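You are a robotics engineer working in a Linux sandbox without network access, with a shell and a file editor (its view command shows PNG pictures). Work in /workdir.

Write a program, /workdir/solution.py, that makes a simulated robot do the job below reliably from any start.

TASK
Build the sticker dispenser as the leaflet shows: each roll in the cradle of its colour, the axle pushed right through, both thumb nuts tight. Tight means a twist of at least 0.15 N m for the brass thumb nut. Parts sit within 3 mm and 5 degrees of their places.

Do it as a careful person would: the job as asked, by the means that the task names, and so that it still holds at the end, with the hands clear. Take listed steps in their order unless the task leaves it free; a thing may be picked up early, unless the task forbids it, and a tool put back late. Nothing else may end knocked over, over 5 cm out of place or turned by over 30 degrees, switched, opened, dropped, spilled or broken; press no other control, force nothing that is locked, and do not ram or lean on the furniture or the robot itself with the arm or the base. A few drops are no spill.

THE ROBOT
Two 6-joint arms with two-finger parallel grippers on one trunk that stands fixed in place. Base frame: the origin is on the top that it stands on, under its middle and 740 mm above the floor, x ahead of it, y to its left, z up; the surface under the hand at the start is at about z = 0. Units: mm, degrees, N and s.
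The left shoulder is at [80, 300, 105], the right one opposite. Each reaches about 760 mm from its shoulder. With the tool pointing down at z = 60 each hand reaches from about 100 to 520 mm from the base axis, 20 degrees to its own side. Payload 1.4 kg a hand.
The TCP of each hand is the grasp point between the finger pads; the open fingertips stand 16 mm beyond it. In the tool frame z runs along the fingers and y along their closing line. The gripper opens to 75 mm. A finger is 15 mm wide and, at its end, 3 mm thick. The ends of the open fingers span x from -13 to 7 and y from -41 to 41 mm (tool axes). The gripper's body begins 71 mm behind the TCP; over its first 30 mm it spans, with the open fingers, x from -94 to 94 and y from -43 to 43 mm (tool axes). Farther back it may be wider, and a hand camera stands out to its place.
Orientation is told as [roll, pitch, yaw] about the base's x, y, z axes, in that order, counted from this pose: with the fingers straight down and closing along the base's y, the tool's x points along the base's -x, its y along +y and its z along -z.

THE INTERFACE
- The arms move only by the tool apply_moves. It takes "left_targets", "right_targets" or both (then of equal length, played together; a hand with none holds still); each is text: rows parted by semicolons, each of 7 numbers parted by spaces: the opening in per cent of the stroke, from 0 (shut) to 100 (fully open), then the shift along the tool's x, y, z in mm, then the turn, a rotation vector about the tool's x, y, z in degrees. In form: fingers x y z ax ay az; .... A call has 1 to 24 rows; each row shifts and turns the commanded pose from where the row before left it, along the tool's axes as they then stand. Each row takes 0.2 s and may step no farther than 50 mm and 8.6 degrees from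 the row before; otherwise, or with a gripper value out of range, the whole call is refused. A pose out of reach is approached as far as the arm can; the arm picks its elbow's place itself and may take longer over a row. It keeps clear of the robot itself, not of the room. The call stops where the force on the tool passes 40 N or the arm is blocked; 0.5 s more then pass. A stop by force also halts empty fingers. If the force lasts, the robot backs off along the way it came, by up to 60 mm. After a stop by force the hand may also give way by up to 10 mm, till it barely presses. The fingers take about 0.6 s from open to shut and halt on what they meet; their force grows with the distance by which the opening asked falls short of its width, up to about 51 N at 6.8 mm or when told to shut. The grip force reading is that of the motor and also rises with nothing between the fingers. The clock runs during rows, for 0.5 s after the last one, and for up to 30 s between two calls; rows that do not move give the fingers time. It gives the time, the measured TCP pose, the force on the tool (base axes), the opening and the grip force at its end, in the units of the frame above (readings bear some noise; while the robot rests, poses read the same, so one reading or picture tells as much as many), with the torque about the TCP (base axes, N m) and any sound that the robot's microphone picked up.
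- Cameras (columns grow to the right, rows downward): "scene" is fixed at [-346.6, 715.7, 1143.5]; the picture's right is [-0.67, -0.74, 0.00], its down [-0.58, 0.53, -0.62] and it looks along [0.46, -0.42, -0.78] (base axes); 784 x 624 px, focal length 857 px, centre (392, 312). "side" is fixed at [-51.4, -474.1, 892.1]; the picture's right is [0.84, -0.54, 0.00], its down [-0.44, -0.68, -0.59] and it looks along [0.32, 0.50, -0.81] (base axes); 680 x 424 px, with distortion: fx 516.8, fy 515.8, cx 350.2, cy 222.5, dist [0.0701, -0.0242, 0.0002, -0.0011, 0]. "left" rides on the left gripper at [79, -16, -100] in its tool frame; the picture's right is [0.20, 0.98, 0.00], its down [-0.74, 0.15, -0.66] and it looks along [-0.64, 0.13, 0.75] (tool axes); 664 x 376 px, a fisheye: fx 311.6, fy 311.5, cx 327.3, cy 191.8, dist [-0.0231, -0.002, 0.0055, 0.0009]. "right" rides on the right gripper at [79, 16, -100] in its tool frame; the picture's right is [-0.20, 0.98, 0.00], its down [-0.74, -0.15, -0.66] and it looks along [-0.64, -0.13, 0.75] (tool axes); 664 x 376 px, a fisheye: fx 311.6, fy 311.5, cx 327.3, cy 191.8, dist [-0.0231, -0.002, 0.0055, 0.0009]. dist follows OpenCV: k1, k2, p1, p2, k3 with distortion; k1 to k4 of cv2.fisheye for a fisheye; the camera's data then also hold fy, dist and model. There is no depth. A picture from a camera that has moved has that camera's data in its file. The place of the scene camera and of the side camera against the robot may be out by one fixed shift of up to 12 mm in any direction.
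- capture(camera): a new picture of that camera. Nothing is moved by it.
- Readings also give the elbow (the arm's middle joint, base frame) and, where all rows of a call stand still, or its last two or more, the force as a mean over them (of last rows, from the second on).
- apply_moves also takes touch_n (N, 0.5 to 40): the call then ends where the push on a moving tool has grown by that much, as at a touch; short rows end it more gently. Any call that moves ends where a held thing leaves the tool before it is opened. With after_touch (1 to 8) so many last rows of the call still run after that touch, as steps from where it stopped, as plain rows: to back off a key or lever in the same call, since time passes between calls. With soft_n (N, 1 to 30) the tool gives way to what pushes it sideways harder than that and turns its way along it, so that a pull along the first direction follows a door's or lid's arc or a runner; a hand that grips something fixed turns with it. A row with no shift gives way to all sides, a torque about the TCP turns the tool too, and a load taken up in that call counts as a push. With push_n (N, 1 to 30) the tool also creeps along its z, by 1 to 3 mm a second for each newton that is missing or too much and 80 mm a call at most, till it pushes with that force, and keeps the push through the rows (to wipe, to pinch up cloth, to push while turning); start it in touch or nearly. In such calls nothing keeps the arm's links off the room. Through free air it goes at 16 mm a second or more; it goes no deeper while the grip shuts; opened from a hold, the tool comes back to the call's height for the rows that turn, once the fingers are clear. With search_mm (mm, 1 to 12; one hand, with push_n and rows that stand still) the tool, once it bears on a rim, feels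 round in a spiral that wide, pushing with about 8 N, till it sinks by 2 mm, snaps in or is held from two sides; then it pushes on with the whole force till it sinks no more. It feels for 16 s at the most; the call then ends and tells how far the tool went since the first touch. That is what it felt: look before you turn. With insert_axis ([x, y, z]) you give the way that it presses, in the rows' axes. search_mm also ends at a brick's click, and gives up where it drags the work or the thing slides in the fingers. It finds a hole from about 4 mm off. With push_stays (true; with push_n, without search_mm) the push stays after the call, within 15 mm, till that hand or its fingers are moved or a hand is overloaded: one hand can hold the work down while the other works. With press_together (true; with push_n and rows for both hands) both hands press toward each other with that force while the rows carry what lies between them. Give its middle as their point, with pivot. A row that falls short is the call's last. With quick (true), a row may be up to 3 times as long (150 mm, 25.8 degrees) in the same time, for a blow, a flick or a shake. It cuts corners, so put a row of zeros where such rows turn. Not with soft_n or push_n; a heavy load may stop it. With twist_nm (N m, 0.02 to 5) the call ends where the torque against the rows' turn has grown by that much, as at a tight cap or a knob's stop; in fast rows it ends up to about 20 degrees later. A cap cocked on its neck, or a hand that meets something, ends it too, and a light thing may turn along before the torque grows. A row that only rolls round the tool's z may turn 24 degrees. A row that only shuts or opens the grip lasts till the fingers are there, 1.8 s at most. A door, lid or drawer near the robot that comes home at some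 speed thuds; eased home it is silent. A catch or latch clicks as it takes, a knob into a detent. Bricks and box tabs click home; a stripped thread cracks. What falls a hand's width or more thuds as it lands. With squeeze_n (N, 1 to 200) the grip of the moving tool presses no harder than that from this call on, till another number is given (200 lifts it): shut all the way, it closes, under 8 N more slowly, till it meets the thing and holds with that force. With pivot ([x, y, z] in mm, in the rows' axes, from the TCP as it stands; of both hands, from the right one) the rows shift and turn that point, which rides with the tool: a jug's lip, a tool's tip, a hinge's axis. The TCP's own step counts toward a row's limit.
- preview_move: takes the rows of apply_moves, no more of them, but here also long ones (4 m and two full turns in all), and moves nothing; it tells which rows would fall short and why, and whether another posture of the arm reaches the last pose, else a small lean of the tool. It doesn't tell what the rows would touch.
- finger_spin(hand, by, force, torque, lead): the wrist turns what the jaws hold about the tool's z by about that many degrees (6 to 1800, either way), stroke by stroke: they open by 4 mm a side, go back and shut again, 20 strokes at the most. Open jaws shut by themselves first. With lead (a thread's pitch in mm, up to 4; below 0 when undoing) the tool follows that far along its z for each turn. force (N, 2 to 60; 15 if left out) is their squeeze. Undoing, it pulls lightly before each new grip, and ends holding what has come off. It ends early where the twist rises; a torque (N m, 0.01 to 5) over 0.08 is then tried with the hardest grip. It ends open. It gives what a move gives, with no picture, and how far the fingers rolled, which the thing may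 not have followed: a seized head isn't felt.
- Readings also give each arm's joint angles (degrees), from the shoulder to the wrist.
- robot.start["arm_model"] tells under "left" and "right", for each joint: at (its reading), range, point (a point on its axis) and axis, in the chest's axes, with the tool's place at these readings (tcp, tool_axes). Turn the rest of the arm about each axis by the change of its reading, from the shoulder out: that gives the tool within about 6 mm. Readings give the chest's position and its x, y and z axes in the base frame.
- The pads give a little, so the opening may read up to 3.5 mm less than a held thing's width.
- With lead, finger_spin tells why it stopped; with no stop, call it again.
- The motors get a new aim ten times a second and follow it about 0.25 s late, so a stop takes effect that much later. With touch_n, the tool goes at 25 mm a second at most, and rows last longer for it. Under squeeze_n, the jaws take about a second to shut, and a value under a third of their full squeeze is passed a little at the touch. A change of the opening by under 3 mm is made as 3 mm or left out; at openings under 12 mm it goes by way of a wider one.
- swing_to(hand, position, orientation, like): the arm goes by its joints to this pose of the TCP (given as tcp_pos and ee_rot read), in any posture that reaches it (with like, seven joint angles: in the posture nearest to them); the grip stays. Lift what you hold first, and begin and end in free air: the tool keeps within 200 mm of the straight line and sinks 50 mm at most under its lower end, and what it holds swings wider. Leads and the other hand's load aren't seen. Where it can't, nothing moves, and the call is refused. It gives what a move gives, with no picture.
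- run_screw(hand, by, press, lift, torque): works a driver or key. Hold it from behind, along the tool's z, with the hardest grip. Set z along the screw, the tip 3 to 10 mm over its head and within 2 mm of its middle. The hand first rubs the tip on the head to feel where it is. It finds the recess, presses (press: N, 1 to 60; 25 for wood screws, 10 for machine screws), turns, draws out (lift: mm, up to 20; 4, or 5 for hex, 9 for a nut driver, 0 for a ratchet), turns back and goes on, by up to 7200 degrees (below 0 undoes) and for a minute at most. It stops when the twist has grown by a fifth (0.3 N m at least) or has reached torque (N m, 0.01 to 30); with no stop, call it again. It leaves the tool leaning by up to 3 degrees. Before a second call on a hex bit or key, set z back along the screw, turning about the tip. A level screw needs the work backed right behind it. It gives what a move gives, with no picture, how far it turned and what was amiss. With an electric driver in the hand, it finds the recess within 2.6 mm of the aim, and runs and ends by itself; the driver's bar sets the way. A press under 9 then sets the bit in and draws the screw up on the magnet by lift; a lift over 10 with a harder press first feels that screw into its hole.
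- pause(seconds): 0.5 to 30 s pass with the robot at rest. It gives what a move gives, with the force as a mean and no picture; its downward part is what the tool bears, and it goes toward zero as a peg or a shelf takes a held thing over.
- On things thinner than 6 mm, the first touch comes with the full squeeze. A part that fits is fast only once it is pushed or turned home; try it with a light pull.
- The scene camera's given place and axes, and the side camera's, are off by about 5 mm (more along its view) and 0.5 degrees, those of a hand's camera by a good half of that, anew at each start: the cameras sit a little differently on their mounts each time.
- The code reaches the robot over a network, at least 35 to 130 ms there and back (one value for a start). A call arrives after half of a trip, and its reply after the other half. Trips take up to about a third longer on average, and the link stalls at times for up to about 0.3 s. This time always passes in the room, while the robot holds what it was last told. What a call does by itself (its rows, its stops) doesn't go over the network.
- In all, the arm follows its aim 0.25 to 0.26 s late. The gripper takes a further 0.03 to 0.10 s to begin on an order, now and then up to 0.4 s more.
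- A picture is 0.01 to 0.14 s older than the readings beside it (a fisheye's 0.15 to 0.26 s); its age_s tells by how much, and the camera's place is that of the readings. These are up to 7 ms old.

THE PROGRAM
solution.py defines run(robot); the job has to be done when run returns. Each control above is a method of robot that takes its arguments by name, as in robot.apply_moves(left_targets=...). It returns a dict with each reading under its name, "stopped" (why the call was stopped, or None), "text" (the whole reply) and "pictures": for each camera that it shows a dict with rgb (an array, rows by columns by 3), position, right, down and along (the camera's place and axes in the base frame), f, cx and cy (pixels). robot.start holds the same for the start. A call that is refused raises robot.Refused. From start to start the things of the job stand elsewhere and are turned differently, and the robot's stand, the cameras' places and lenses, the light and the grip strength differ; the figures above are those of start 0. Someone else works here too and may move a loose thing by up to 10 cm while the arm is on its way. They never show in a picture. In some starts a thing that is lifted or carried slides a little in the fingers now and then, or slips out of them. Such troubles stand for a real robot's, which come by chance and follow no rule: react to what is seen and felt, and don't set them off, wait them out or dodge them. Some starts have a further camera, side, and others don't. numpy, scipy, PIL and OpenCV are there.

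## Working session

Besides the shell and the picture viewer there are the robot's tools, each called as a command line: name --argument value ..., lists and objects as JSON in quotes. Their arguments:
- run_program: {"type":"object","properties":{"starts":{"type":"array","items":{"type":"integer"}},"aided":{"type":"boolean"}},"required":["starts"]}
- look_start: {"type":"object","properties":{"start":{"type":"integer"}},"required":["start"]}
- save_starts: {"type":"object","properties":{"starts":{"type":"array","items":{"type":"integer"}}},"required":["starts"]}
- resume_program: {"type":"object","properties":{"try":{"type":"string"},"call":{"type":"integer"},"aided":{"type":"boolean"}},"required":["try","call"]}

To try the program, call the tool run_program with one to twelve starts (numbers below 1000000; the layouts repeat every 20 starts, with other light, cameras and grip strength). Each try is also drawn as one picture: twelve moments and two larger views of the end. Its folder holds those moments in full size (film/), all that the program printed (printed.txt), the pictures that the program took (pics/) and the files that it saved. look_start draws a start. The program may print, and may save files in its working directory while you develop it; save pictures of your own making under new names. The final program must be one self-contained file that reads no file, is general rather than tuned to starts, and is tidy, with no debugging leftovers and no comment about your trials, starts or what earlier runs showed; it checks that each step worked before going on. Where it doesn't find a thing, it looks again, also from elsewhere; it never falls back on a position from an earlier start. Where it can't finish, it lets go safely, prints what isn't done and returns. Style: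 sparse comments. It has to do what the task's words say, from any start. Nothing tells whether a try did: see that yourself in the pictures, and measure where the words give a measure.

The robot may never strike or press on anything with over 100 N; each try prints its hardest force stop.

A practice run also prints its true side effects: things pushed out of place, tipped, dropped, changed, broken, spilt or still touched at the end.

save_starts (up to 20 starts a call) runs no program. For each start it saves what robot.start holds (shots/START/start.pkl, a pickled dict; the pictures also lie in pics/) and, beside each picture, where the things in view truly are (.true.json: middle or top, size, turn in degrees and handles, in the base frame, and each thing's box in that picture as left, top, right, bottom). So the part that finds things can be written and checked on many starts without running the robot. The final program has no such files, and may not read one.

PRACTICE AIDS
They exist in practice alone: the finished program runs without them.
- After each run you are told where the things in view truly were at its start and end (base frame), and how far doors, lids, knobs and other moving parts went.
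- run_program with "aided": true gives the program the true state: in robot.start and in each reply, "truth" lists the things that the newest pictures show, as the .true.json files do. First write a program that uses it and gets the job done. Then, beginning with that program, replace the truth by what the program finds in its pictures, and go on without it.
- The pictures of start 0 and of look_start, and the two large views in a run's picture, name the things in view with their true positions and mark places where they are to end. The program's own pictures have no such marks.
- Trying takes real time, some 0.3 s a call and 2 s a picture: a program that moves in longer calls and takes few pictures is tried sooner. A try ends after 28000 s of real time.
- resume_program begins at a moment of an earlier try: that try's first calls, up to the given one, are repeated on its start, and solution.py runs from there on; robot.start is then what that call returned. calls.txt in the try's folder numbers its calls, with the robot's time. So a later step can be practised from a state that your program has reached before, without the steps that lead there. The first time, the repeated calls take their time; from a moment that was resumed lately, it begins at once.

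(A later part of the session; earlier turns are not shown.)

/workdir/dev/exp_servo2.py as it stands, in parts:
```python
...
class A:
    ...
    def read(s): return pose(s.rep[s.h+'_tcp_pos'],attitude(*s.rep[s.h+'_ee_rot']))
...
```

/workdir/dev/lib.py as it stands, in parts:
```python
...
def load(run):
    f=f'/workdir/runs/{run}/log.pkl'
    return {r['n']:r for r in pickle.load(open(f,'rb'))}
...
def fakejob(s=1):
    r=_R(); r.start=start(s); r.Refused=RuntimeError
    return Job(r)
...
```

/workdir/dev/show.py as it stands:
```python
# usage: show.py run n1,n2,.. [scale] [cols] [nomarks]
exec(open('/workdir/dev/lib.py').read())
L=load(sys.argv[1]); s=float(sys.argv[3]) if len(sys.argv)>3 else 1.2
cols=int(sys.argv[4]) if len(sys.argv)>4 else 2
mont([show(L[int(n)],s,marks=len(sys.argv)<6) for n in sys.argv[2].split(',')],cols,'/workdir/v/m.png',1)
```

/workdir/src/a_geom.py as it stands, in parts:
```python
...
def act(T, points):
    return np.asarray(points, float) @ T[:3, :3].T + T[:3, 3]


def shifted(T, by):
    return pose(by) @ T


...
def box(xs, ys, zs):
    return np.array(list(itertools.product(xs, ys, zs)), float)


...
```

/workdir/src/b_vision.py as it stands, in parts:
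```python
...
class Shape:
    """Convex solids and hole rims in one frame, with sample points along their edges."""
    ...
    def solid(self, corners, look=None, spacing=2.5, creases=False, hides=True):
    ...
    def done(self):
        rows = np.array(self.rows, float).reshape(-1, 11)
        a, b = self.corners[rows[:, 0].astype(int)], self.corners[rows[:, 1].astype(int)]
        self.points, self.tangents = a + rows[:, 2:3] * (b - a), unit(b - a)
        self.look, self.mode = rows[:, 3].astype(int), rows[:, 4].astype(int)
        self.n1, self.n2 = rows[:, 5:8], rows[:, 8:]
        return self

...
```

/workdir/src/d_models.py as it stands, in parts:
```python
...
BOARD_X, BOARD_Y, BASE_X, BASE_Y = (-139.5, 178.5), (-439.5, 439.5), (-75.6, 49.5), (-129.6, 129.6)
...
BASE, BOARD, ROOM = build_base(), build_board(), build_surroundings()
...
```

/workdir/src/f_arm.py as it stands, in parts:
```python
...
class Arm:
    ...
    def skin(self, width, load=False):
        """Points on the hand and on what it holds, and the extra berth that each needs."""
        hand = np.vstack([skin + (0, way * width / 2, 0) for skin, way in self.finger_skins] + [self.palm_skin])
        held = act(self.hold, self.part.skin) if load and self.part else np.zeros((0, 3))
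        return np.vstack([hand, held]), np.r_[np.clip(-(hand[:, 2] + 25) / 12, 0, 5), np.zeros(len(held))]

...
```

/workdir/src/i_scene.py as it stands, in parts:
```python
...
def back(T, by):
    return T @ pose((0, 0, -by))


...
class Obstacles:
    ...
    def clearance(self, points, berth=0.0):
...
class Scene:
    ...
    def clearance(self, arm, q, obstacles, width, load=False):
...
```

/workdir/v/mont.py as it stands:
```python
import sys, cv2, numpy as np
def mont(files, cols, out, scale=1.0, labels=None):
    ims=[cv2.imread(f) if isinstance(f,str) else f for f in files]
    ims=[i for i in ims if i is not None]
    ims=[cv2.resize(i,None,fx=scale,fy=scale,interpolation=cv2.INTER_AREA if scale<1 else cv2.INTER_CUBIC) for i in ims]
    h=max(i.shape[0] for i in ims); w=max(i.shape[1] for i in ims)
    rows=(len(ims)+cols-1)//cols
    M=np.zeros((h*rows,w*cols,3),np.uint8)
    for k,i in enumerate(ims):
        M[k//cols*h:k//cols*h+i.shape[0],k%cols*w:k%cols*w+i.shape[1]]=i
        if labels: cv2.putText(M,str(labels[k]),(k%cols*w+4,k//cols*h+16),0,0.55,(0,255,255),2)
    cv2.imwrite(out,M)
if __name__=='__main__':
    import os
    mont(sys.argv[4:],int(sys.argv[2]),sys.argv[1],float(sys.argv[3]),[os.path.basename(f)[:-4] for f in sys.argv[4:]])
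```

```bash
cd /workdir && python dev/show.py 022_start60 4,5,6,137,138,139 1 2; grep -n -E "detect thumb|study thumb" runs/022_start60/printed.txt | cut -c1-200; cat src/g_parts.py src/h_find.py src/j_plan.py
```

```text
17:  detect thumb nut 1 0.83 [3, 4, 5, 6] [-132.8 -256.3   17.9] y [ 0.    1.   -0.02] z [-0.02  0.02  1.  ] 0s
18:  detect thumb nut 2 0.74 [3, 4, 5, 6] [-152.5 -350.8   10.9] y [ 0.07 -0.    1.  ] z [ 1.   -0.05 -0.07] 0s
605:  study thumb nut 2 True [-164.8  -357.89   11.37]


# ---------------------------------------------------------------- the parts and the ways to hold them

class Grip:
    """A tool pose in a part's frame, with the point `at` between the pads, `depth` short of the fingertips."""

    def __init__(self, R, at, depth, width, wide, loose, cost=0.0):
        self.T = pose(np.asarray(at) - R @ (0, 0, 15.3 - depth), R)
        self.depth, self.width, self.wide, self.loose, self.cost = depth, width, wide, loose, cost


def spins(axis, step, flip=None):
    turns = turn(np.outer(np.arange(0, 360, step), axis))
    return poses_of((0, 0, 0), turns if flip is None else np.vstack([turns, turns @ turn(180 * flip)]))


def across(lean, yaw=90):
    """Fingers closing along x, leaning along y."""
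    return turn(X * lean) @ attitude(0, 0, yaw)


def lying(tilt, height, step, last=180):
    """Ways to rest on a level top: tilted about x, turned about the vertical, the middle so high above it."""
    return [(turn(Z * yaw) @ turn(X * tilt), height) for yaw in range(0, last, step)]


class Part:
    """T is the pose where the part rests, or None while it is unknown or in a hand; last is where it was last known to rest."""
    axis, colour, squeeze, askew, pinches = None, None, 200, (), ()
    mark, pivot, tolerance, play = np.zeros(3), np.zeros(3), (2.4, 4.5), np.ones(3)

    def __init__(self, name, near, goal, colour=None):
        self.name, self.near, self.goal, self.colour = name, np.asarray(near, float), goal, colour or self.colour
        self.shape = copy.copy(self.shape)
        self.T = self.last = self.grip_width = None

    def nearest_twin(self, T, like):
        """Of the poses that look the same as T, the one that is turned most like another."""
        twins = T @ self.twins
        T = twins[np.einsum('kij,ij->k', twins[:, :3, :3], like[:3, :3]).argmax()]
        if self.axis is not None:
            T = T @ pose(R=turn(self.axis * (turn_of(T[:3, :3].T @ like[:3, :3]) @ self.axis)))
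        return T

    def off(self, T, goal):
        T = self.nearest_twin(T, goal)
        return norm((act(T, self.mark) - act(goal, self.mark)) * self.play), norm(gap(goal, T)[3:])

    def seated(self):
        return all(np.less(self.off(self.T, self.goal), (4.5, 10))) and abs(self.T - self.goal)[2, 3] < 1.5

    def home(self):
        return self.T is not None and all(np.less(self.off(self.T, self.goal), self.tolerance))


class Plate(Part):
    shape, skin, twins, size = PLATE, PLATE.skin(6), spins(Z, 180), 3
    rests, tolerance = lying(90, 1.5, 10, 360) + lying(0, 24, 10), (2.2, 3.2)
    pivot, give = -20 * Z, (0.7, 0.4, 0.3, 5, 0.3, 0.5)
    pinches = [Grip(attitude(0, lean, 0), (36.5 - lean / 10, 0, lean / 10 - 6), 5, 3, 22, 22) for lean in (0, 10, 20, 30)]
    grips = [Grip(attitude(0, lean, 0), (0, 0, 13), depth, 3, 22, 16, (11 - depth) / 3)
             for lean in range(-50, 51, 10) for depth in (11, 5)]


class Roll(Part):
    shape, skin, twins, size, axis, squeeze = ROLL, ROLL.skin(7), spins(Y, 15, Z), 22, Y, 25
    rests, tolerance, play = lying(0, 27.5, 15) + lying(90, 11, 180), (2.1, 3.5), np.array([0.6, 1, 0.6])
    give, pinches = (1, 2.5, 0.7, 2, 0.3, 2), [Grip(DOWN, (0, 0, 27.5), 8, 22, 32.5, 32.5)]
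    askew = lying(20, 29, 20, 360) + lying(45, 27, 30, 360) + lying(70, 20, 60, 360)
    grips = [Grip(across(lean), across(lean) @ (0.5 + depth / 4, 0, 0), depth, 55, 73, 64, (17 - depth) / 5)
             for lean in range(-60, 61, 10) for depth in (17, 14, 11, 7)]
    grips += [Grip(DOWN, (0, 0, 20), 12, 22, 38, 29, 4.0)]


class Axle(Part):
    shape, skin, twins, size, axis, colour = AXLE, AXLE.skin(7), spins(Y, 10), 8, Y, 'red'
    rests, mark, tip, give = lying(-1.5, 7, 4, 360), -112 * Y, 123 * Y, (0.5, 5, 0.4, 0.1, 0.1, 0.15)
    grips = [Grip(across(lean, yaw), (0, y, 0), depth, 19.6, 36, 32, abs(y + 112) / 6 + (12 - depth) / 4)
             for lean in range(-50, 51, 10) for yaw in (90, -90) for y in (-112, -115) for depth in (12, 8)]
    grips += [Grip(across(lean, yaw), (0, -15, 0), depth, 7.7, 26, 22, (13 - depth) / 5)
              for lean in range(-40, 41, 20) for yaw in (90, -90) for depth in (13, 6)]

    def threaded(self, T):
        if T is None:
            return False
        tip = act(T, self.tip)
        return SLOTS[0] - 3 < tip[1] < SLOTS[-1] + 40 and norm(tip[[0, 2]] - (0, AXLE_LEVEL)) < 16 and T[1, 1] > 0.98

    def home(self):
        """The first plate, if it stands upright, keeps the knob from going too far."""
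        return self.threaded(self.T) and (self.T - self.goal)[1, 3] > -1.6


class Bar(Part):
    shape, skin, twins, size = BAR, BAR.skin(7), spins(Z, 180, Y), 5
    rests = lying(0, 2.3, 4)
    grips = [Grip(across(lean), (0, y, 0), depth, 20, 38, 28, abs(y) / 40 + (12 - depth) / 5)
             for lean in range(-40, 41, 10) for y in (0, -30, 30) for depth in (12, 2)]


class Nut(Part):
    shape, skin, twins, size, axis, colour, squeeze = NUT, NUT.skin(4), spins(Z, 15, X), 12, Z, 'brass', 25
    rests, tight, tolerance = lying(0, 6, 180) + lying(90, 11, 20), False, (2.8, 8.0)
    askew = lying(20, 9, 45, 360) + lying(45, 12, 30, 360) + lying(70, 12, 30, 360)
    grips = [Grip(attitude(0, lean, 0), (0, 0, 0), 4.5 - abs(lean) / 15, 22, 40, 34) for lean in range(-50, 51, 10)]
    grips += [Grip(attitude(0, lean, 0), (0, 0, 0), 5, 22, 38, 32, 2.0) for lean in (-90, -80, -65, 65, 80)]
    grips += [Grip(attitude(0, lean, 0), attitude(0, lean, 0) @ (4, 0, 0), 0.5, 22, 38, 32, 2.0) for lean in (-55, -45)]
    grips += [Grip(attitude(0, lean, 0), (0, 0, 0), -abs(lean) / 30, 22, 32, 30, 2.5) for lean in range(-45, 46, 15)]
    grips += [Grip(attitude(0, lean, 0), (0, 0, 0), 2.5, 22, 30, 29, 3.5) for lean in (-90, -80, -65, 65, 80)]

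    def started(self):
        return self.T is not None and norm((self.T - self.goal)[:2, 3]) < 7 and -4 < (self.T - self.goal)[2, 3] < 12

    def home(self):
        return self.tight and super().home()


# ---------------------------------------------------------------- finding a part in pictures

AREA_X, AREA_Y, SURE, LIKELY = (-330, 290), (-475, 520), 0.48, 0.33


def floors(place, within):
    """The levels that a thing near this place may rest on."""
    inside = min(place[0] - BOARD_X[0], BOARD_X[1] - place[0], BOARD_Y[1] - abs(place[1]))
    return [BOARD_TOP] * int(inside > -within) + [0.0] * int(inside < within) + [SLOT_FLOOR, 30.0] * int(on_base(place, within))


def colour_leads(part, views, level, count):
    """Places at this level where the views agree on the part's colour, the best first."""
    xs, ys = np.arange(*AREA_X, 3.0), np.arange(*AREA_Y, 3.0)
    grid = np.stack(np.meshgrid(xs, ys, [level], indexing='ij'), -1)[:, :, 0]
    total, seen = 0, 0
    for view in views:
        if level not in view.open:
            coarse = view.shows(grid[::3, ::3].reshape(-1, 3)).reshape(grid[::3, ::3].shape[:2])
            pixels = view.pixels(grid)
            view.open[level] = pixels, np.kron(coarse, np.ones((3, 3)))[:len(xs), :len(ys)] * view.inside(pixels)
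        pixels, shown = view.open[level]
        total += np.sqrt(cv2.GaussianBlur(view.colours(pixels, view.tint(part.colour)) * shown, (0, 0), part.size / 6))
        seen += np.sqrt(cv2.GaussianBlur(shown, (0, 0), part.size / 6))
    glow, leads = total / (seen + 0.5), []
    while len(leads) < count and glow.max() > 0.25:
        leads.append(grid[np.unravel_index(glow.argmax(), glow.shape)])
        glow[norm(grid - leads[-1]) < 1.6 * part.size + 10] = 0
    return leads


def rating(part, views, fit, expected=False):
    """How well a fit bears out that the part is there, from 0 to 1. Where it is expected, a washed-out colour will do."""
    edges = fit.share * fit.count / (fit.count + 8)
    if part.colour is None:
        return edges
    colour = min(1, coloured(views, part.shape, fit.T[None], part.colour)[0] / 0.55)
    return edges * (0.75 + 0.25 * colour if expected or isinstance(part, Axle) else colour)


def match(part, views, place, span, rests, heights=(0,), expected=False):
    """The best rated pose of the part near a place, and its rating."""
    step = 3.0 if span < 20 else 4.0
    offsets = np.arange(-span, span + 1, step)
    shifts = np.vstack([(0, 0, 0), box(offsets, offsets, heights)])
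    views = [view for view in views if view.inside(view.pixels(place), -20)]
    guesses = []
    for level, (R, height) in itertools.product(floors(place, span + 10), rests):
        poses = poses_of((*(place - R @ part.mark)[:2], level + height) + shifts, R)
        merit = search(views, part.shape, poses, 2, 70)
        if part.colour:
            merit *= 0.2 + coloured(views, part.shape, poses, part.colour)
        guesses.append((merit.max(), poses[merit.argmax()]))
    best = (0.0, None)
    for _, T in sorted(guesses, key=lambda guess: -guess[0])[:4] if views else ():
        fit = align(views, part.shape, T, (4, 4, 2, 5, 5, 8), pose(T[:3, 3]), (5, 4, 3, 2, 2))
        best = max(best, (rating(part, views, fit, expected), fit.T), key=lambda found: found[0])
    return best


def detect(part, views, obstacles, about):
    """Looks for the part by its colour, or tile by tile about a place; gives the rating and the pose."""
    if part.colour:
        leads = [(lead, part.size / 2 + 6) for lead in colour_leads(part, views, 6 + 1.2 * part.size, 7)]
    else:
        leads = [(about + shift, 28) for shift in sorted(box((-60, 0, 60), (-60, 0, 60), [0]), key=norm)]
    best = (0.0, None)
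    for askew in (False, True):
        for place, span in leads:
            if best[0] < 1.3 * SURE and (part.askew or not askew):
                rests, heights = (part.askew, (0, 6, 12)) if askew else (part.rests, (0,))
                merit, T = match(part, views, place, span, rests, heights)
                if T is not None and merit > best[0] + 0.05 * askew and obstacles.clearance(act(T, part.skin)) > -2.5:
                    best = merit, T
    return best


# ---------------------------------------------------------------- choosing hand and grip

def stretch(q):
    """The cost of a nearly straight elbow, at which the arm sags and misses most."""
    return (np.maximum(0, 60 - q[..., 2]) / 12) ** 2


class Reach:
    """How well an arm can take or leave a part at one place, for each of the part's grips."""

    def __init__(self, scene, arm, part, T, taking, obstacles, passing=lambda tools: [up(tools, 25)], extra=lambda tools: 0, grips=None):
        self.scene, self.arm, self.grips, self.taking, self.obstacles = scene, arm, grips or part.grips, taking, obstacles
        self.places = T @ part.twins
        tools = self.places[:, None] @ np.array([grip.T for grip in self.grips])
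        self.qs, spares = scene.belief.readings(arm.side, np.array([tools, back(tools, 42), *passing(tools)]))
        spares = spares.min(0)
        lean = np.degrees(np.arccos(np.clip(-tools[..., 2, 2], -1, 1)))
        self.costs = (lean / 30) ** 2 + (np.maximum(0, 11 - spares) / 7) ** 2 + 0.2 * (self.qs[0, ..., 5] / 118) ** 2
        self.costs += stretch(self.qs[0]) * (0.4 if taking else 1) + extra(tools)
        self.costs += sum(1.5 * np.exp(-(abs(self.qs[0] - q).max(-1) / 14) ** 2) for q in arm.shunned)
        self.costs[(spares < 1.5) | (lean > 80)] = np.inf
        self.known = {}

    def best(self, g):
        """The cost of grip g, with the part's pose that goes with it."""
        if g not in self.known:
            grip, best, least = self.grips[g], (np.inf, None), -1.5 * self.taking
            for k in np.argsort(self.costs[:, g])[:16]:
                if self.costs[k, g] >= best[0]:
                    break
                room = self.scene.clearance(self.arm, self.qs[0, k, g], self.obstacles, grip.width) if grip.width > 50 else FAR
                for q in [self.qs[0, k, g], self.qs[:2, k, g].mean(0), *self.qs[1:, k, g]]:
                    if room > least:
                        room = min(room, self.scene.clearance(self.arm, q, self.obstacles, grip.wide if self.taking else grip.loose))
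                cost = self.costs[k, g] + (max(0, 5 - room) / 3) ** 2 + 4 * (room < 0)
                cost += max(0, 8 - own_room(self.arm.side, self.qs[0, k, g])) / 6
                if room > least and cost < best[0] and self.arm.allowed(self.qs[0, k, g]):
                    best = cost, self.places[k]
            self.known[g] = best
        return self.known[g]


class Move:
    def __init__(self, cost=np.inf, arm=None, grip=None, start=None, end=None):
        self.cost, self.arm, self.grip, self.start, self.end, self.final = cost, arm, grip, start, end, True


def least_costs(take, leave):
    return take.costs.min(0) + leave.costs.min(0) + [grip.cost for grip in take.grips]


def link(take, leave, below=np.inf):
    """The cheapest move by one grip from one place to the other."""
    best, least = Move(), least_costs(take, leave)
    for g in np.argsort(least):
        if least[g] >= min(best.cost, below):
            break
        if take.best(g)[0] < np.inf:
            cost = take.best(g)[0] + leave.best(g)[0] + take.grips[g].cost
            if cost < best.cost:
                best = Move(cost, take.arm, take.grips[g], take.best(g)[1], leave.best(g)[1])
    return best


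def plan(scene, part, goal, stations, detour=3.0, **ending):
    """The first move toward the goal, directly or by way of a station where the part is gripped anew."""
    obstacles = scene.obstacles(without=part)
    takes = [Reach(scene, arm, part, part.T, True, obstacles) for arm in scene.arms]
    ends = [Reach(scene, arm, part, goal, False, obstacles, **ending) for arm in scene.arms]
    move = min((link(take, end) for take, end in zip(takes, ends)), key=lambda m: m.cost)
    cost, relays = move.cost, []
    for station in stations if cost > detour + 0.5 else ():
        leaves = [Reach(scene, arm, part, station, False, obstacles) for arm in scene.arms]
        for (take, leave), (again, end) in itertools.product(zip(takes, leaves), zip(leaves, ends)):
            again = copy.copy(again)
            again.taking, again.known = True, {}
            relays.append((least_costs(take, leave).min() + least_costs(again, end).min() + detour, take, leave, again, end))
    for least, take, leave, again, end in sorted(relays, key=lambda r: r[0])[:40]:
        if least < cost - 0.2:
            first = link(take, leave, cost - detour)
            both = first.cost + detour + (link(again, end, cost - detour - first.cost).cost if first.arm else 0)
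            if both < cost:
                move, cost, first.final = first, both, False
    if move.arm is None and relays:
        move = min((link(take, leave) for _, take, leave, _, _ in relays[::2]), key=lambda m: m.cost)
        move.final = False
    if move.arm is None:
        raise Trouble(f'no hand can bring the {part.name} to its place')
    return move
```

View /workdir/v/m.png

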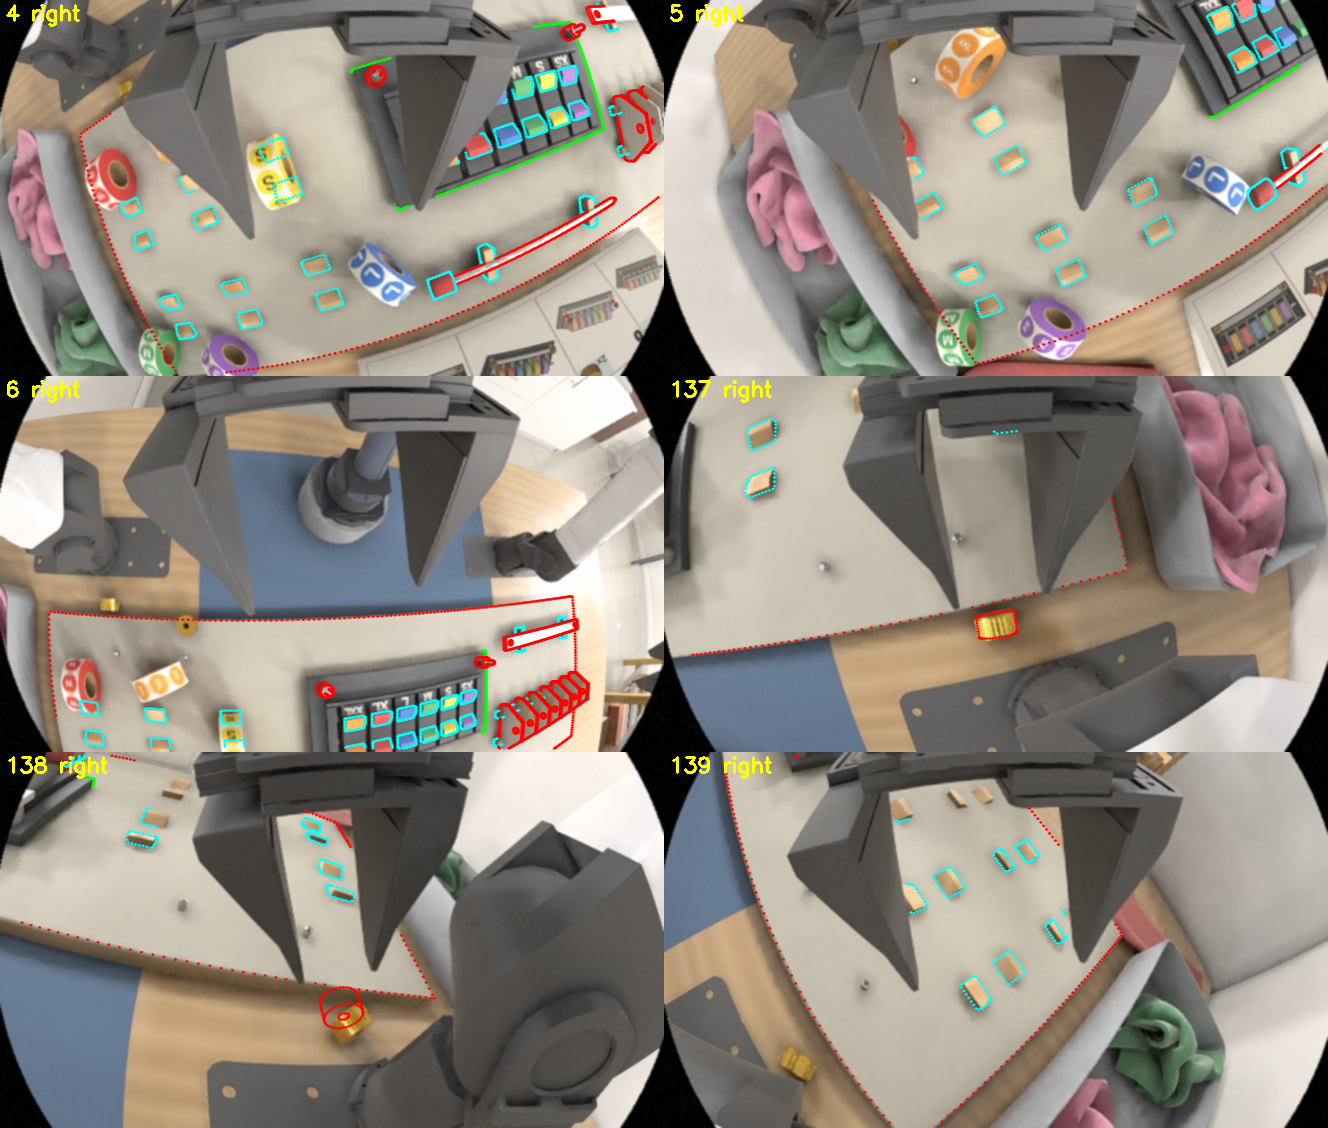

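```bash
cd /workdir && grep -H -E "detect thumb nut [12] .*\[3, 4" runs/01[4-9]_*/printed.txt runs/02*/printed.txt | awk -F'[_/:]' '{s=$3; sub("start","",s); print s%20, $2, $0}' | sed -E 's/runs.*printed.txt: *detect thumb//; s/\[3, 4[^]]*\]//; s/y \[[^]]*\]//' | sort -n | awk '!seen[$1" "$4]++' | cut -c1-110; cat src/c_kin.py src/f_arm.py
```

```text
0 014  nut 1 0.57  [-151.9 -351.5   10.5]  z [1.   0.03 0.01] 4s
0 014  nut 2 0.00  4s
1 014  nut 1 0.86  [-114.9 -299.2   17.8]  z [-0.01 -0.    1.  ] 1s
1 014  nut 2 0.85  [ -99.9 -260.1   17.7]  z [-0.   -0.01  1.  ] 1s
2 015  nut 1 0.86  [ -99.9 -260.    17.9]  z [ 0. -0.  1.] 0s
2 015  nut 2 0.91  [ -70.8 -359.    17.8]  z [ 0.01 -0.01  1.  ] 0s
3 016  nut 1 0.88  [ -89.2 -310.4   18.2]  z [-0. -0.  1.] 0s
3 016  nut 2 0.80  [-152.3 -255.6   17.3]  z [-0.71  0.09  0.7 ] 2s
4 016  nut 1 0.79  [-153.8 -257.4    6.3]  z [-0.01 -0.03  1.  ] 1s
4 016  nut 2 0.66  [-150.  -261.    16.7]  z [-0.01  0.01  1.  ] 1s
5 016  nut 1 0.90  [-100.1 -260.3   18. ]  z [-0.01 -0.    1.  ] 0s
5 016  nut 2 0.00  2s
6 016  nut 1 0.90  [ -83.9 -261.2   17.8]  z [-0. -0.  1.] 0s
6 016  nut 2 0.84  [-137.7 -318.1   17.6]  z [-0.03  0.01  1.  ] 0s
8 016  nut 1 0.82  [-118.3 -302.9   17. ]  z [ 0.   -0.01  1.  ] 0s
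8 016  nut 2 0.87  [-100.3 -260.9   17.9]  z [0.02 0.01 1.  ] 0s
12 016  nut 1 0.94  [-100.1 -260.3   18. ]  z [0.01 0.   1.  ] 1s
12 016  nut 2 0.76  [-154.2 -367.6    6.5]  z [0.01 0.   1.  ] 1s
13 016  nut 1 0.89  [-100.2 -260.2   17.6]  z [-0.01 -0.    1.  ] 1s
13 016  nut 2 0.89  [ -85.2 -304.6   17.8]  z [-0.02  0.    1.  ] 1s
15 014  nut 1 0.91  [-111.1 -353.9   18.2]  z [-0.01 -0.01  1.  ] 0s
15 014  nut 2 0.80  [-155.2 -256.9    6.4]  z [0.02 0.01 1.  ] 1s
16 016  nut 1 0.94  [ -99.6 -259.9   17.6]  z [ 0.   -0.01  1.  ] 0s
16 016  nut 2 0.80  [-163.8 -334.4    6. ]  z [-0.02 -0.02  1.  ] 0s
17 022  nut 1 0.93  [-100.  -260.3   17.6]  z [ 0. -0.  1.] 0s
17 022  nut 2 0.79  [-154.3 -385.8    6.2]  z [-0.01  0.01  1.  ] 0s
18 022  nut 1 0.91  [ -99.5 -260.4   17.6]  z [-0.  0.  1.] 0s
18 022  nut 2 0.91  [-106.6 -304.5   17.7]  z [-0. -0.  1.] 0s
19 022  nut 1 0.82  [ -61.2 -362.1   17.8]  z [ 0.01 -0.02  1.  ] 0s
19 022  nut 2 0.85  [ -99.9 -260.2   17.8]  z [-0.   -0.01  1.  ] 0s


# ---------------------------------------------------------------- the arms' kinematics

DOWN = np.diag([-1.0, 1.0, -1.0])
FOOT = {'left': np.array([60.0, 300.0, 105.0]), 'right': np.array([60.0, -300.0, 105.0])}
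LINKS = np.array([(0, 0, 0), (20, 0, 0), (0, 0, 264), (-60, 0, 245), (0, 0, 74), (0, 0, 0)], float)
AXES = np.array([Z, Y, Y, Y, -X, -Z])
TIP = np.array([44.0, 0.0, 166.3])
LOWEST = np.array([-148, -88, 29, -88, -88, -118])
HIGHEST = np.array([148, 118, 175, 88, 88, 118])
HAND_BALLS = np.array([(-38, 0, -59, 86), (79, 20, -118, 37), (79, -20, -118, 37), (-7, 31, -11, 39), (-7, -31, -11, 39)], float)


def attitude(roll, pitch, yaw):
    return Rotation.from_euler('xyz', [roll, pitch, yaw], degrees=True).as_matrix() @ DOWN


def chain(side, q):
    """The frames of the six joints and of the tool."""
    frames, T = [], pose(FOOT[side])
    for link, R in zip(LINKS, turn(AXES * np.asarray(q)[:, None])):
        T = T @ pose(link, R)
        frames.append(T)
    return np.array(frames + [T @ pose(TIP)])


def joints(side, T):
    """Joint angles for one or many tool poses."""
    R = T[..., :3, :3]
    w = T[..., :3, 3] - R @ TIP - FOOT[side]
    swing = np.arctan2(w[..., 1], w[..., 0])
    c, s = np.cos(swing)[..., None], np.sin(swing)[..., None]
    out, across, up = c * R[..., 0, :] + s * R[..., 1, :], c * R[..., 1, :] - s * R[..., 0, :], R[..., 2, :]
    pitch = np.arctan2(out[..., 2], -up[..., 2])
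    r, h = np.hypot(w[..., 0], w[..., 1]) - LINKS[1, 0] - LINKS[4, 2] * np.sin(pitch), w[..., 2] + LINKS[4, 2] * np.cos(pitch)
    upper, fore, span = norm(LINKS[2]), norm(LINKS[3]), np.hypot(r, h)
    shoulder = np.arctan2(r, h) - np.arccos(np.clip((upper ** 2 + span ** 2 - fore ** 2) / (2 * upper * span), -1, 1))
    elbow = np.arctan2(r - upper * np.sin(shoulder), h - upper * np.cos(shoulder)) - shoulder - np.arctan2(*LINKS[3, ::2])
    hinge = -np.cos(pitch)[..., None] * out - np.sin(pitch)[..., None] * up
    return np.degrees(np.stack([swing, shoulder, elbow, np.pi - pitch - shoulder - elbow,
                                np.arcsin(np.clip(across[..., 2], -1, 1)), np.arctan2(hinge[..., 1], hinge[..., 0])], -1))


def spare(q):
    return np.minimum(q - LOWEST, HIGHEST - q).min(-1)


def off_segment(points, a, b):
    along = np.clip((points - a) @ (b - a) / ((b - a) @ (b - a)), 0, 1)
    return norm(points - a - along[..., None] * (b - a))


def own_room(side, q):
    """How far the hand stays from where the robot refuses to go for fear of meeting itself."""
    frames = chain(side, q)
    balls = act(frames[-1], HAND_BALLS[:, :3])
    from_feet = balls - np.array(list(FOOT.values()))[:, None] * (1, 1, 0)
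    rooms = np.vstack([off_segment(balls, *frames[1:3, :3, 3]) - 27, off_segment(from_feet, 0 * Z, 91 * Z) - 34,
                       norm(np.maximum(abs(from_feet + 15 * X) - (30, 96, 48), 0))])
    return (rooms - HAND_BALLS[:, 3]).min()


def body(side, q):
    """Balls, as centre and radius, that stand for the hand and the links when the robot keeps its arms apart."""
    frames = chain(side, q)
    links = np.vstack([np.linspace(*frames[k:k + 2, :3, 3], n) for k, n in ((1, 7), (2, 7), (3, 3))])
    return np.vstack([np.c_[act(frames[-1], HAND_BALLS[:, :3]), HAND_BALLS[:, 3]], np.c_[links, np.full(len(links), 38)]])


# ---------------------------------------------------------------- one arm

class Trouble(Exception):
    """A step did not work; the caller may look again and retry."""


class Dropped(Trouble):
    pass


class Arm:
    STROKE = 75.5
    SHAKE = np.array([1, 1, -1, 1, -1, 1])

    def __init__(self, robot, side, belief):
        self.robot, self.side, self.belief = robot, side, belief
        s = 1 if side == 'left' else -1
        axes = np.array([(0.2029 * s, 0.9792, 0), (-0.7385, 0.153 * s, -0.6566), (-0.643, 0.1333 * s, 0.7542)]).T
        self.mount = pose((78.6, -16.3 * s, -100), Rotation.from_matrix(axes).as_matrix())
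        self.fingers = [(build_finger(way, way != s), way) for way in (1, -1)]
        self.finger_skins = [(finger.skin(3.5, 10, 16), way) for finger, way in self.fingers]
        self.palm_skin = np.vstack([PALM.skin(16), CAMERA_BODY.skin(14)])
        self.droop = np.zeros(6)
        self.heading = np.zeros(6)
        self.q = None
        self.note(robot.start)
        self.lens = {**robot.start['pictures'][side], 'rgb': np.zeros_like(robot.start['pictures'][side]['rgb'])}
        self.command, self.opening = self.reading, self.width
        self.part = self.grip = self.hold = None
        self.sure, self.shunned = True, []
        self.balance = np.ones(3)

    def note(self, reply):
        self.reply = reply
        self.reading = pose(reply[self.side + '_tcp_pos'], attitude(*reply[self.side + '_ee_rot']))
        self.width = reply[self.side + '_width']
        q = joints(self.side, self.reading)
        if self.q is not None:
            self.belief.drift(self.side, abs(q - self.q))
            self.droop *= np.exp(-abs(q - self.q).max() / 25)
        self.q = q

    @property
    def T(self):
        return self.belief.frames(self.side, self.q)[-1]

    def aim(self, T):
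        return self.belief.readings(self.side, T)[0]

    def solids(self, T, width):
        return [(finger, T @ pose((0, way * width / 2, 0))) for finger, way in self.fingers] + [(PALM, T)]

    def skin(self, width, load=False):
        """Points on the hand and on what it holds, and the extra berth that each needs."""
        hand = np.vstack([skin + (0, way * width / 2, 0) for skin, way in self.finger_skins] + [self.palm_skin])
        held = act(self.hold, self.part.skin) if load and self.part else np.zeros((0, 3))
        return np.vstack([hand, held]), np.r_[np.clip(-(hand[:, 2] + 25) / 12, 0, 5), np.zeros(len(held))]

    def _send(self, poses, **options):
        """Plays the poses; True if the twist given among the options ended the move."""
        for first in range(0, len(poses), 24):
            rows = []
            for T in poses[first:first + 24]:
                step = gap(np.eye(4), inv(self.command) @ T).round(4)
                self.command = self.command @ nudge(step)
                rows.append(self.row(step))
            try:
                self.note(self.robot.apply_moves(**{self.side + '_targets': ';'.join(rows)}, **options))
                halt = self.reply['stopped'] or ('out of reach' if 'out of reach' in self.reply['text'] else None)
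            except self.robot.Refused as refusal:
                halt = str(refusal)
            short = gap(self.command, self.reading)
            if halt:
                self.command, self.heading = self.reading, np.zeros(6)
            if self.part and not self.holding():
                raise Dropped(f'the {self.part.name} slipped out')
            if halt and 'twist_nm' in options and 'torque grew' in halt:
                return True
            if halt == 'out of reach' and norm(short[:3]) < 10 and norm(short[3:]) < 5:
                self.sync()
            elif halt:
                raise Trouble(f'the {self.side} arm halted: {halt}')
        return False

    def holding(self):
        return self.width > self.part.grip_width - max(1.2, min(6, self.part.grip_width / 3))

    def touches(self, hold):
        """Whether the pads would touch the part if it sat in the hand like this."""
        x, y, z = act(hold, self.part.skin).T
        return ((abs(y) > self.width / 2 - 2) & (abs(z - 2) < 16) & (x < 9) & (x > z - 24)).any()

    @staticmethod
    def lag(q):
        """By how much friction holds each joint behind its command."""
        return np.array([0.22, 0.51 + 0.06 * abs(Belief.loads(q)[0]), 0.54, 0.37, 0.34, 0.37])

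    def drive(self, qs, **options):
        poses, last = [], self.command
        for q in qs:
            sag = np.eye(6)[1] * (0.04 * Belief.loads(q)[0] + 0.15 * bool(self.part))
            T = chain(self.side, np.clip(q - sag - self.droop, LOWEST - 1, HIGHEST + 1))[-1]
            step = gap(last, T)
            n = int(max(norm(step[:3]) / 49, norm(step[3:]) / 8.5)) + 1
            poses += [moved(last, step * (k + 1) / n) for k in range(n)]
            last = T
        return self._send(poses, **options)

    def follow(self, qs, rest=0):
        """Goes through the joint readings, leading each joint by what its friction holds back."""
        led, last = [], self.q
        for q in qs:
            self.heading = np.clip(self.heading + (q - last) / 0.35, -1, 1)
            led.append(q + self.lag(q) * self.heading)
            last = q
        self.drive(led + led[-1:] * rest)

    def line(self, T, pace=6.0, rest=0):
        """A straight move at so many millimetres a row."""
        start = self.T
        step = gap(start, T)
        shares = eased(max(norm(step[:3]) / pace, norm(step[3:]) / 4))
        self.follow([self.aim(moved(start, step * share)) for share in shares], rest)

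    def shake(self, T, size=1.0, rows=12):
        """Swings the command about T less and less, which leaves each joint in the middle of its friction."""
        q = self.aim(T)
        sizes = np.r_[np.linspace(2.3 * size, 0.4, rows - 1) * (-1.0) ** np.arange(rows - 1), 0]
        self.drive([q + s * self.SHAKE * (self.lag(q) + 0.05) for s in sizes])
        self.belief.drift(self.side, np.array([0.5, 0, 0, 0, 0, 0]))
        self.heading = np.zeros(6)
        return q - self.q

    def miss(self, T, within, points):
        """How far the tool's points are from where they are at T, in units of the tolerance."""
        return max((abs(act(T, points) - act(self.T, points)) / within).max(), norm(gap(self.T, T)[3:]) / 1.2)

    def settle(self, T, within, points=(0, 0, 0), tries=3):
        """Brings the tool to T in free air."""
        if self.miss(T, np.maximum(within, 3), points) > 1:
            self.line(T)
        for _ in range(tries):
            if self.miss(T, within, points) > 1:
                self.droop = np.clip(self.droop - 0.5 * self.shake(T), -1.5, 1.5)

    def sync(self):
        """Relative moves let the robot's commanded pose stray from the one kept here; a swing on the spot sets it anew."""
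        rot = Rotation.from_matrix(self.command[:3, :3] @ DOWN).as_euler('xyz', degrees=True)
        with contextlib.suppress(self.robot.Refused):
            self.note(self.robot.swing_to(hand=self.side, position=self.command[:3, 3].tolist(), orientation=rot.tolist(),
                                          like=self.reply[self.side + '_joint angles']))

    def row(self, step):
        return ' '.join(f'{v:.4f}' for v in (min(100, 100 * self.opening / self.STROKE), *step))

    def preview(self, qs):
        """What the robot says of a way through the joint readings."""
        poses = [self.command] + [chain(self.side, q)[-1] for q in qs[::-1][::len(qs) // 24 + 1][::-1]]
        rows = [self.row(gap(np.eye(4), inv(A) @ B)) for A, B in zip(poses, poses[1:])]
        try:
            return self.robot.preview_move(**{self.side + '_targets': ';'.join(rows)})['text']
        except self.robot.Refused:
            return ''

    def allowed(self, q):
        """Close to its own body, only the robot can tell whether it would go there."""
        text = self.preview([q]) if own_room(self.side, q) < 8 else ''
        return 'fall short' not in text or 'another posture' in text

    def set_opening(self, width, **options):
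        self.opening = min(width, self.STROKE)
        self._send([self.command] * 2, **options)


def eased(rows):
    """Shares of the way after each row, for a move that speeds up and slows down."""
    n = int(np.ceil(rows + 1.2))
    speeds = np.minimum(np.minimum(np.arange(n) + 0.8, n - np.arange(n) - 0.4), 2)
    return np.cumsum(speeds) / speeds.sum()
```

```bash
cd /workdir && ls -d runs/*_start{0,20,40}; for r in $(ls -d runs/01[3-9]_start{0,20,40} 2>/dev/null); do echo == $r; n=$(grep -n "PLAN thumb nut 2" $r/printed.txt | head -1 | cut -d: -f1); [ -n "$n" ] && tail -n +$n $r/printed.txt | cut -c1-150 | head -12; done
```

```text
runs/009_start0
runs/014_start0
runs/015_start0
runs/016_start20
runs/019_start40
== runs/014_start0
== runs/015_start0
== runs/016_start20
== runs/019_start40
```

```bash
cd /workdir && for r in runs/015_start0 runs/016_start20 runs/019_start40; do echo == $r; grep -E "PLAN thumb|Trying again|Stopped|built|Not done|STRAIN" $r/printed.txt | cut -c1-160 | tail -12; done; r=runs/019_start40; n=$(grep -n "PLAN thumb nut" $r/printed.txt | head -1 | cut -d: -f1); tail -n +$n $r/printed.txt | grep -v preview | cut -c1-150 | head -24
```

```text
== runs/015_start0
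== runs/016_start20
Trying again: the axle is not where it was.
Trying again: the axle is not where it was.
Trying again: the axle is not where it was.
Trying again: the axle is not where it was.
Trying again: the axle is not where it was.
Trying again: the axle is not where it was.
Trying again: the axle is not where it was.
Stopped: the axle could not be put in its place. Not done: axle, peel bar, thumb nut 1, thumb nut 2.
== runs/019_start40
PLAN thumb nut 1 right cost 5.1 via [ -55.  -255.    23.2] w 22 z [-0.29 -0.45 -0.84] [ 0.    0.34 -0.94] 1.4s
Trying again: the thumb nut 1 is not where it was.
Trying again: the right arm halted: out of reach.
Trying again: the right arm halted: out of reach.
Trying again: the right arm halted: out of reach.
Trying again: the right arm halted: out of reach.
Trying again: the right arm halted: out of reach.
Trying again: the right arm halted: out of reach.
Stopped: the thumb nut 1 could not be put in its place. Not done: thumb nut 1, thumb nut 2.
PLAN thumb nut 1 right cost 5.1 via [ -55.  -255.    23.2] w 22 z [-0.29 -0.45 -0.84] [ 0.    0.34 -0.94] 1.4s
  [660] travel left [ 20. -20.  95.  80.   0.   0.] err [-0.8  1.6  2.3  0.2 -0.2  0.1]
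  [665] travel right [ 35.   2. 127.  84. -11. -43.] err [-0.7 -0.8  0.7 -0.5  0.5  0.1]
[665] pic 111 right kit 0.88/121 [-0.43  0.11  0.32  0.06  0.06  0.12] 
  refit thumb nut 1 FAILED 0.30 n28
Trying again: the thumb nut 1 is not where it was.
    opening 38 -> 37.8 0.0
    REPLY None ['right hand out of reach, approached as far as the arm can: row 4 (row 4: joint 4 at its end (1 is at the shoulder); short by 4.0 mm a
Trying again: the right arm halted: out of reach.
    opening 38 -> 37.8 0.1
    REPLY None ['right hand out of reach, approached as far as the arm can: row 2 (row 2: joint 4 at its end (1 is at the shoulder); short by 7.0 mm a
Trying again: the right arm halted: out of reach.
    opening 38 -> 37.8 0.1
    REPLY None ['right hand out of reach, approached as far as the arm can: row 2 (row 2: joint 4 at its end (1 is at the shoulder); short by 7.0 mm a
Trying again: the right arm halted: out of reach.
    opening 38 -> 37.8 0.0
    REPLY None ['right hand out of reach, approached as far as the arm can: row 2 (row 2: joint 4 at its end (1 is at the shoulder); short by 6.0 mm a
Trying again: the right arm halted: out of reach.
    opening 38 -> 37.8 0.0
    REPLY None ['right hand out of reach, approached as far as the arm can: row 2 (row 2: joint 4 at its end (1 is at the shoulder); short by 7.0 mm a
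Trying again: the right arm halted: out of reach.
    opening 38 -> 37.8 0.1
    REPLY None ['right hand out of reach, approached as far as the arm can: row 2 (row 2: joint 4 at its end (1 is at the shoulder); short by 7.0 mm a
Trying again: the right arm halted: out of reach.
```

```bash
cd /workdir && cat > dev/t_n0.py <<'E'
exec(open('/workdir/dev/lib.py').read())
L=load('022_start60'); r=L[137]; j=fakejob(0); arm=j.arms[1]
print(r['tool'].round(2), r['q'], r['width'], [f[2].round(2) for f in r['fits']])
C=pickle.load(open('runs/022_start60/calls.pkl','rb'))
for c in C:
    if c['side']=='right' and 1036<c['t']<1050: print(round(c['t'],1),c['by'],c['q'].round(1),(c['cmd']-c['q']).round(1),c['F'],c['gap'].round(1))
tool=shifted(back(r['tool'],-42),(4.7,0,10))
print(tool[:3,3])
pts,b=arm.skin(r['width']); P=act(tool,pts)
for name,sh in (('board',Shape().solid(box(BOARD_X,BOARD_Y,(-3,12))).done()),('chocks',BOARD),('room',ROOM)):
    o=Obstacles([(sh,np.eye(4))]); d=np.array([o.clearance(p[None]) for p in P]); k=d.argsort()[:3]; print(name,d[k],pts[k].round(0).tolist(),P[k].round(0).tolist())
E
OMP_NUM_THREADS=1 python dev/t_n0.py
```

```text
[[  -0.78    0.05   -0.63 -121.16]
 [   0.04    1.      0.03 -354.01]
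 [   0.63   -0.     -0.78   58.23]
 [   0.      0.      0.      1.  ]] [  4.59  14.52 124.16  82.78   5.38  -3.82] 38.0 [array([[  -0.06,    0.07,    1.  , -152.32],
       [   0.  ,    1.  ,   -0.07, -351.61],
       [  -1.  ,   -0.  ,   -0.06,   10.91],
       [   0.  ,    0.  ,    0.  ,    1.  ]])]
1037.3 g [  4.6  14.5 124.2  82.8   5.4  -3.8] [ 0.4  0.7  0.4  0.1  0.6 -0.5] [0.3, -0.9, 1.3] [ 3.1 -2.7  0.8 -0.  -1.3  0.4]
1040.2 g [  5.3  14.1 131.2  76.1   5.9  -5.3] [-0.   1.2  2.8 -3.6  0.7  0.1] [8.2, -0.9, 13.0] [ 7.8 -1.3 12.7 -0.5 -0.4  0.4]
1041.7 g [  5.2  13.7 131.6  75.6   5.9  -5.3] [-0.1  1.6  2.4 -3.1  0.7  0.5] [6.8, 0.6, 12.6] [ 7.5 -0.9 11.2 -0.8 -1.   0.3]
1043.9 g [  4.8  13.5 131.7  76.6   2.7  -6.7] [ 0.2  1.8  2.4 -4.1  3.9  1.9] [0.1, -0.3, 0.5] [ 4.9 -9.8 14.2 -4.2 -0.2  1. ]
1044.8 install [  4.8  13.5 131.7  76.6   2.7  -6.7] [ 0.1  0.   0.  -0.   0.  -0. ] [-0.4, 0.5, 0.2] [ 0.  -0.2  0.1  0.   0.   0. ]
1046.0 g [  4.7  13.5 131.7  76.6   2.7  -6.7] [ 0.1  0.  -0.   0.   0.  -0. ] [-0.5, 0.1, -0.1] [ 0.  -0.3  0.  -0.   0.  -0.1]
1048.5 g [  4.2  14.1 121.2  86.3   2.6  -6.4] [-0.1  0.4 -0.5  0.7 -0.4  0.3] [-2.4, 0.7, -0.4] [-0.7  1.5 -1.8  0.1 -0.5 -0.3]
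[-142.84 -352.65   35.58]
board [8.76 9.07 9.14] [[-5.0, 19.0, 15.0], [-7.0, 19.0, 13.0], [-7.0, -19.0, 13.0]] [[-148.0, -333.0, 21.0], [-145.0, -333.0, 21.0], [-147.0, -372.0, 21.0]]
chocks [11.67 14.35 14.68] [[-94.0, -46.0, -68.0], [-94.0, 46.0, -68.0], [-69.0, 34.0, -56.0]] [[-30.0, -405.0, 29.0], [-25.0, -313.0, 29.0], [-52.0, -323.0, 36.0]]
room [ 9.29 11.76 11.82] [[-34.0, 26.0, -18.0], [-5.0, 19.0, 15.0], [-5.0, -19.0, 15.0]] [[-103.0, -329.0, 28.0], [-148.0, -333.0, 21.0], [-150.0, -371.0, 21.0]]
```

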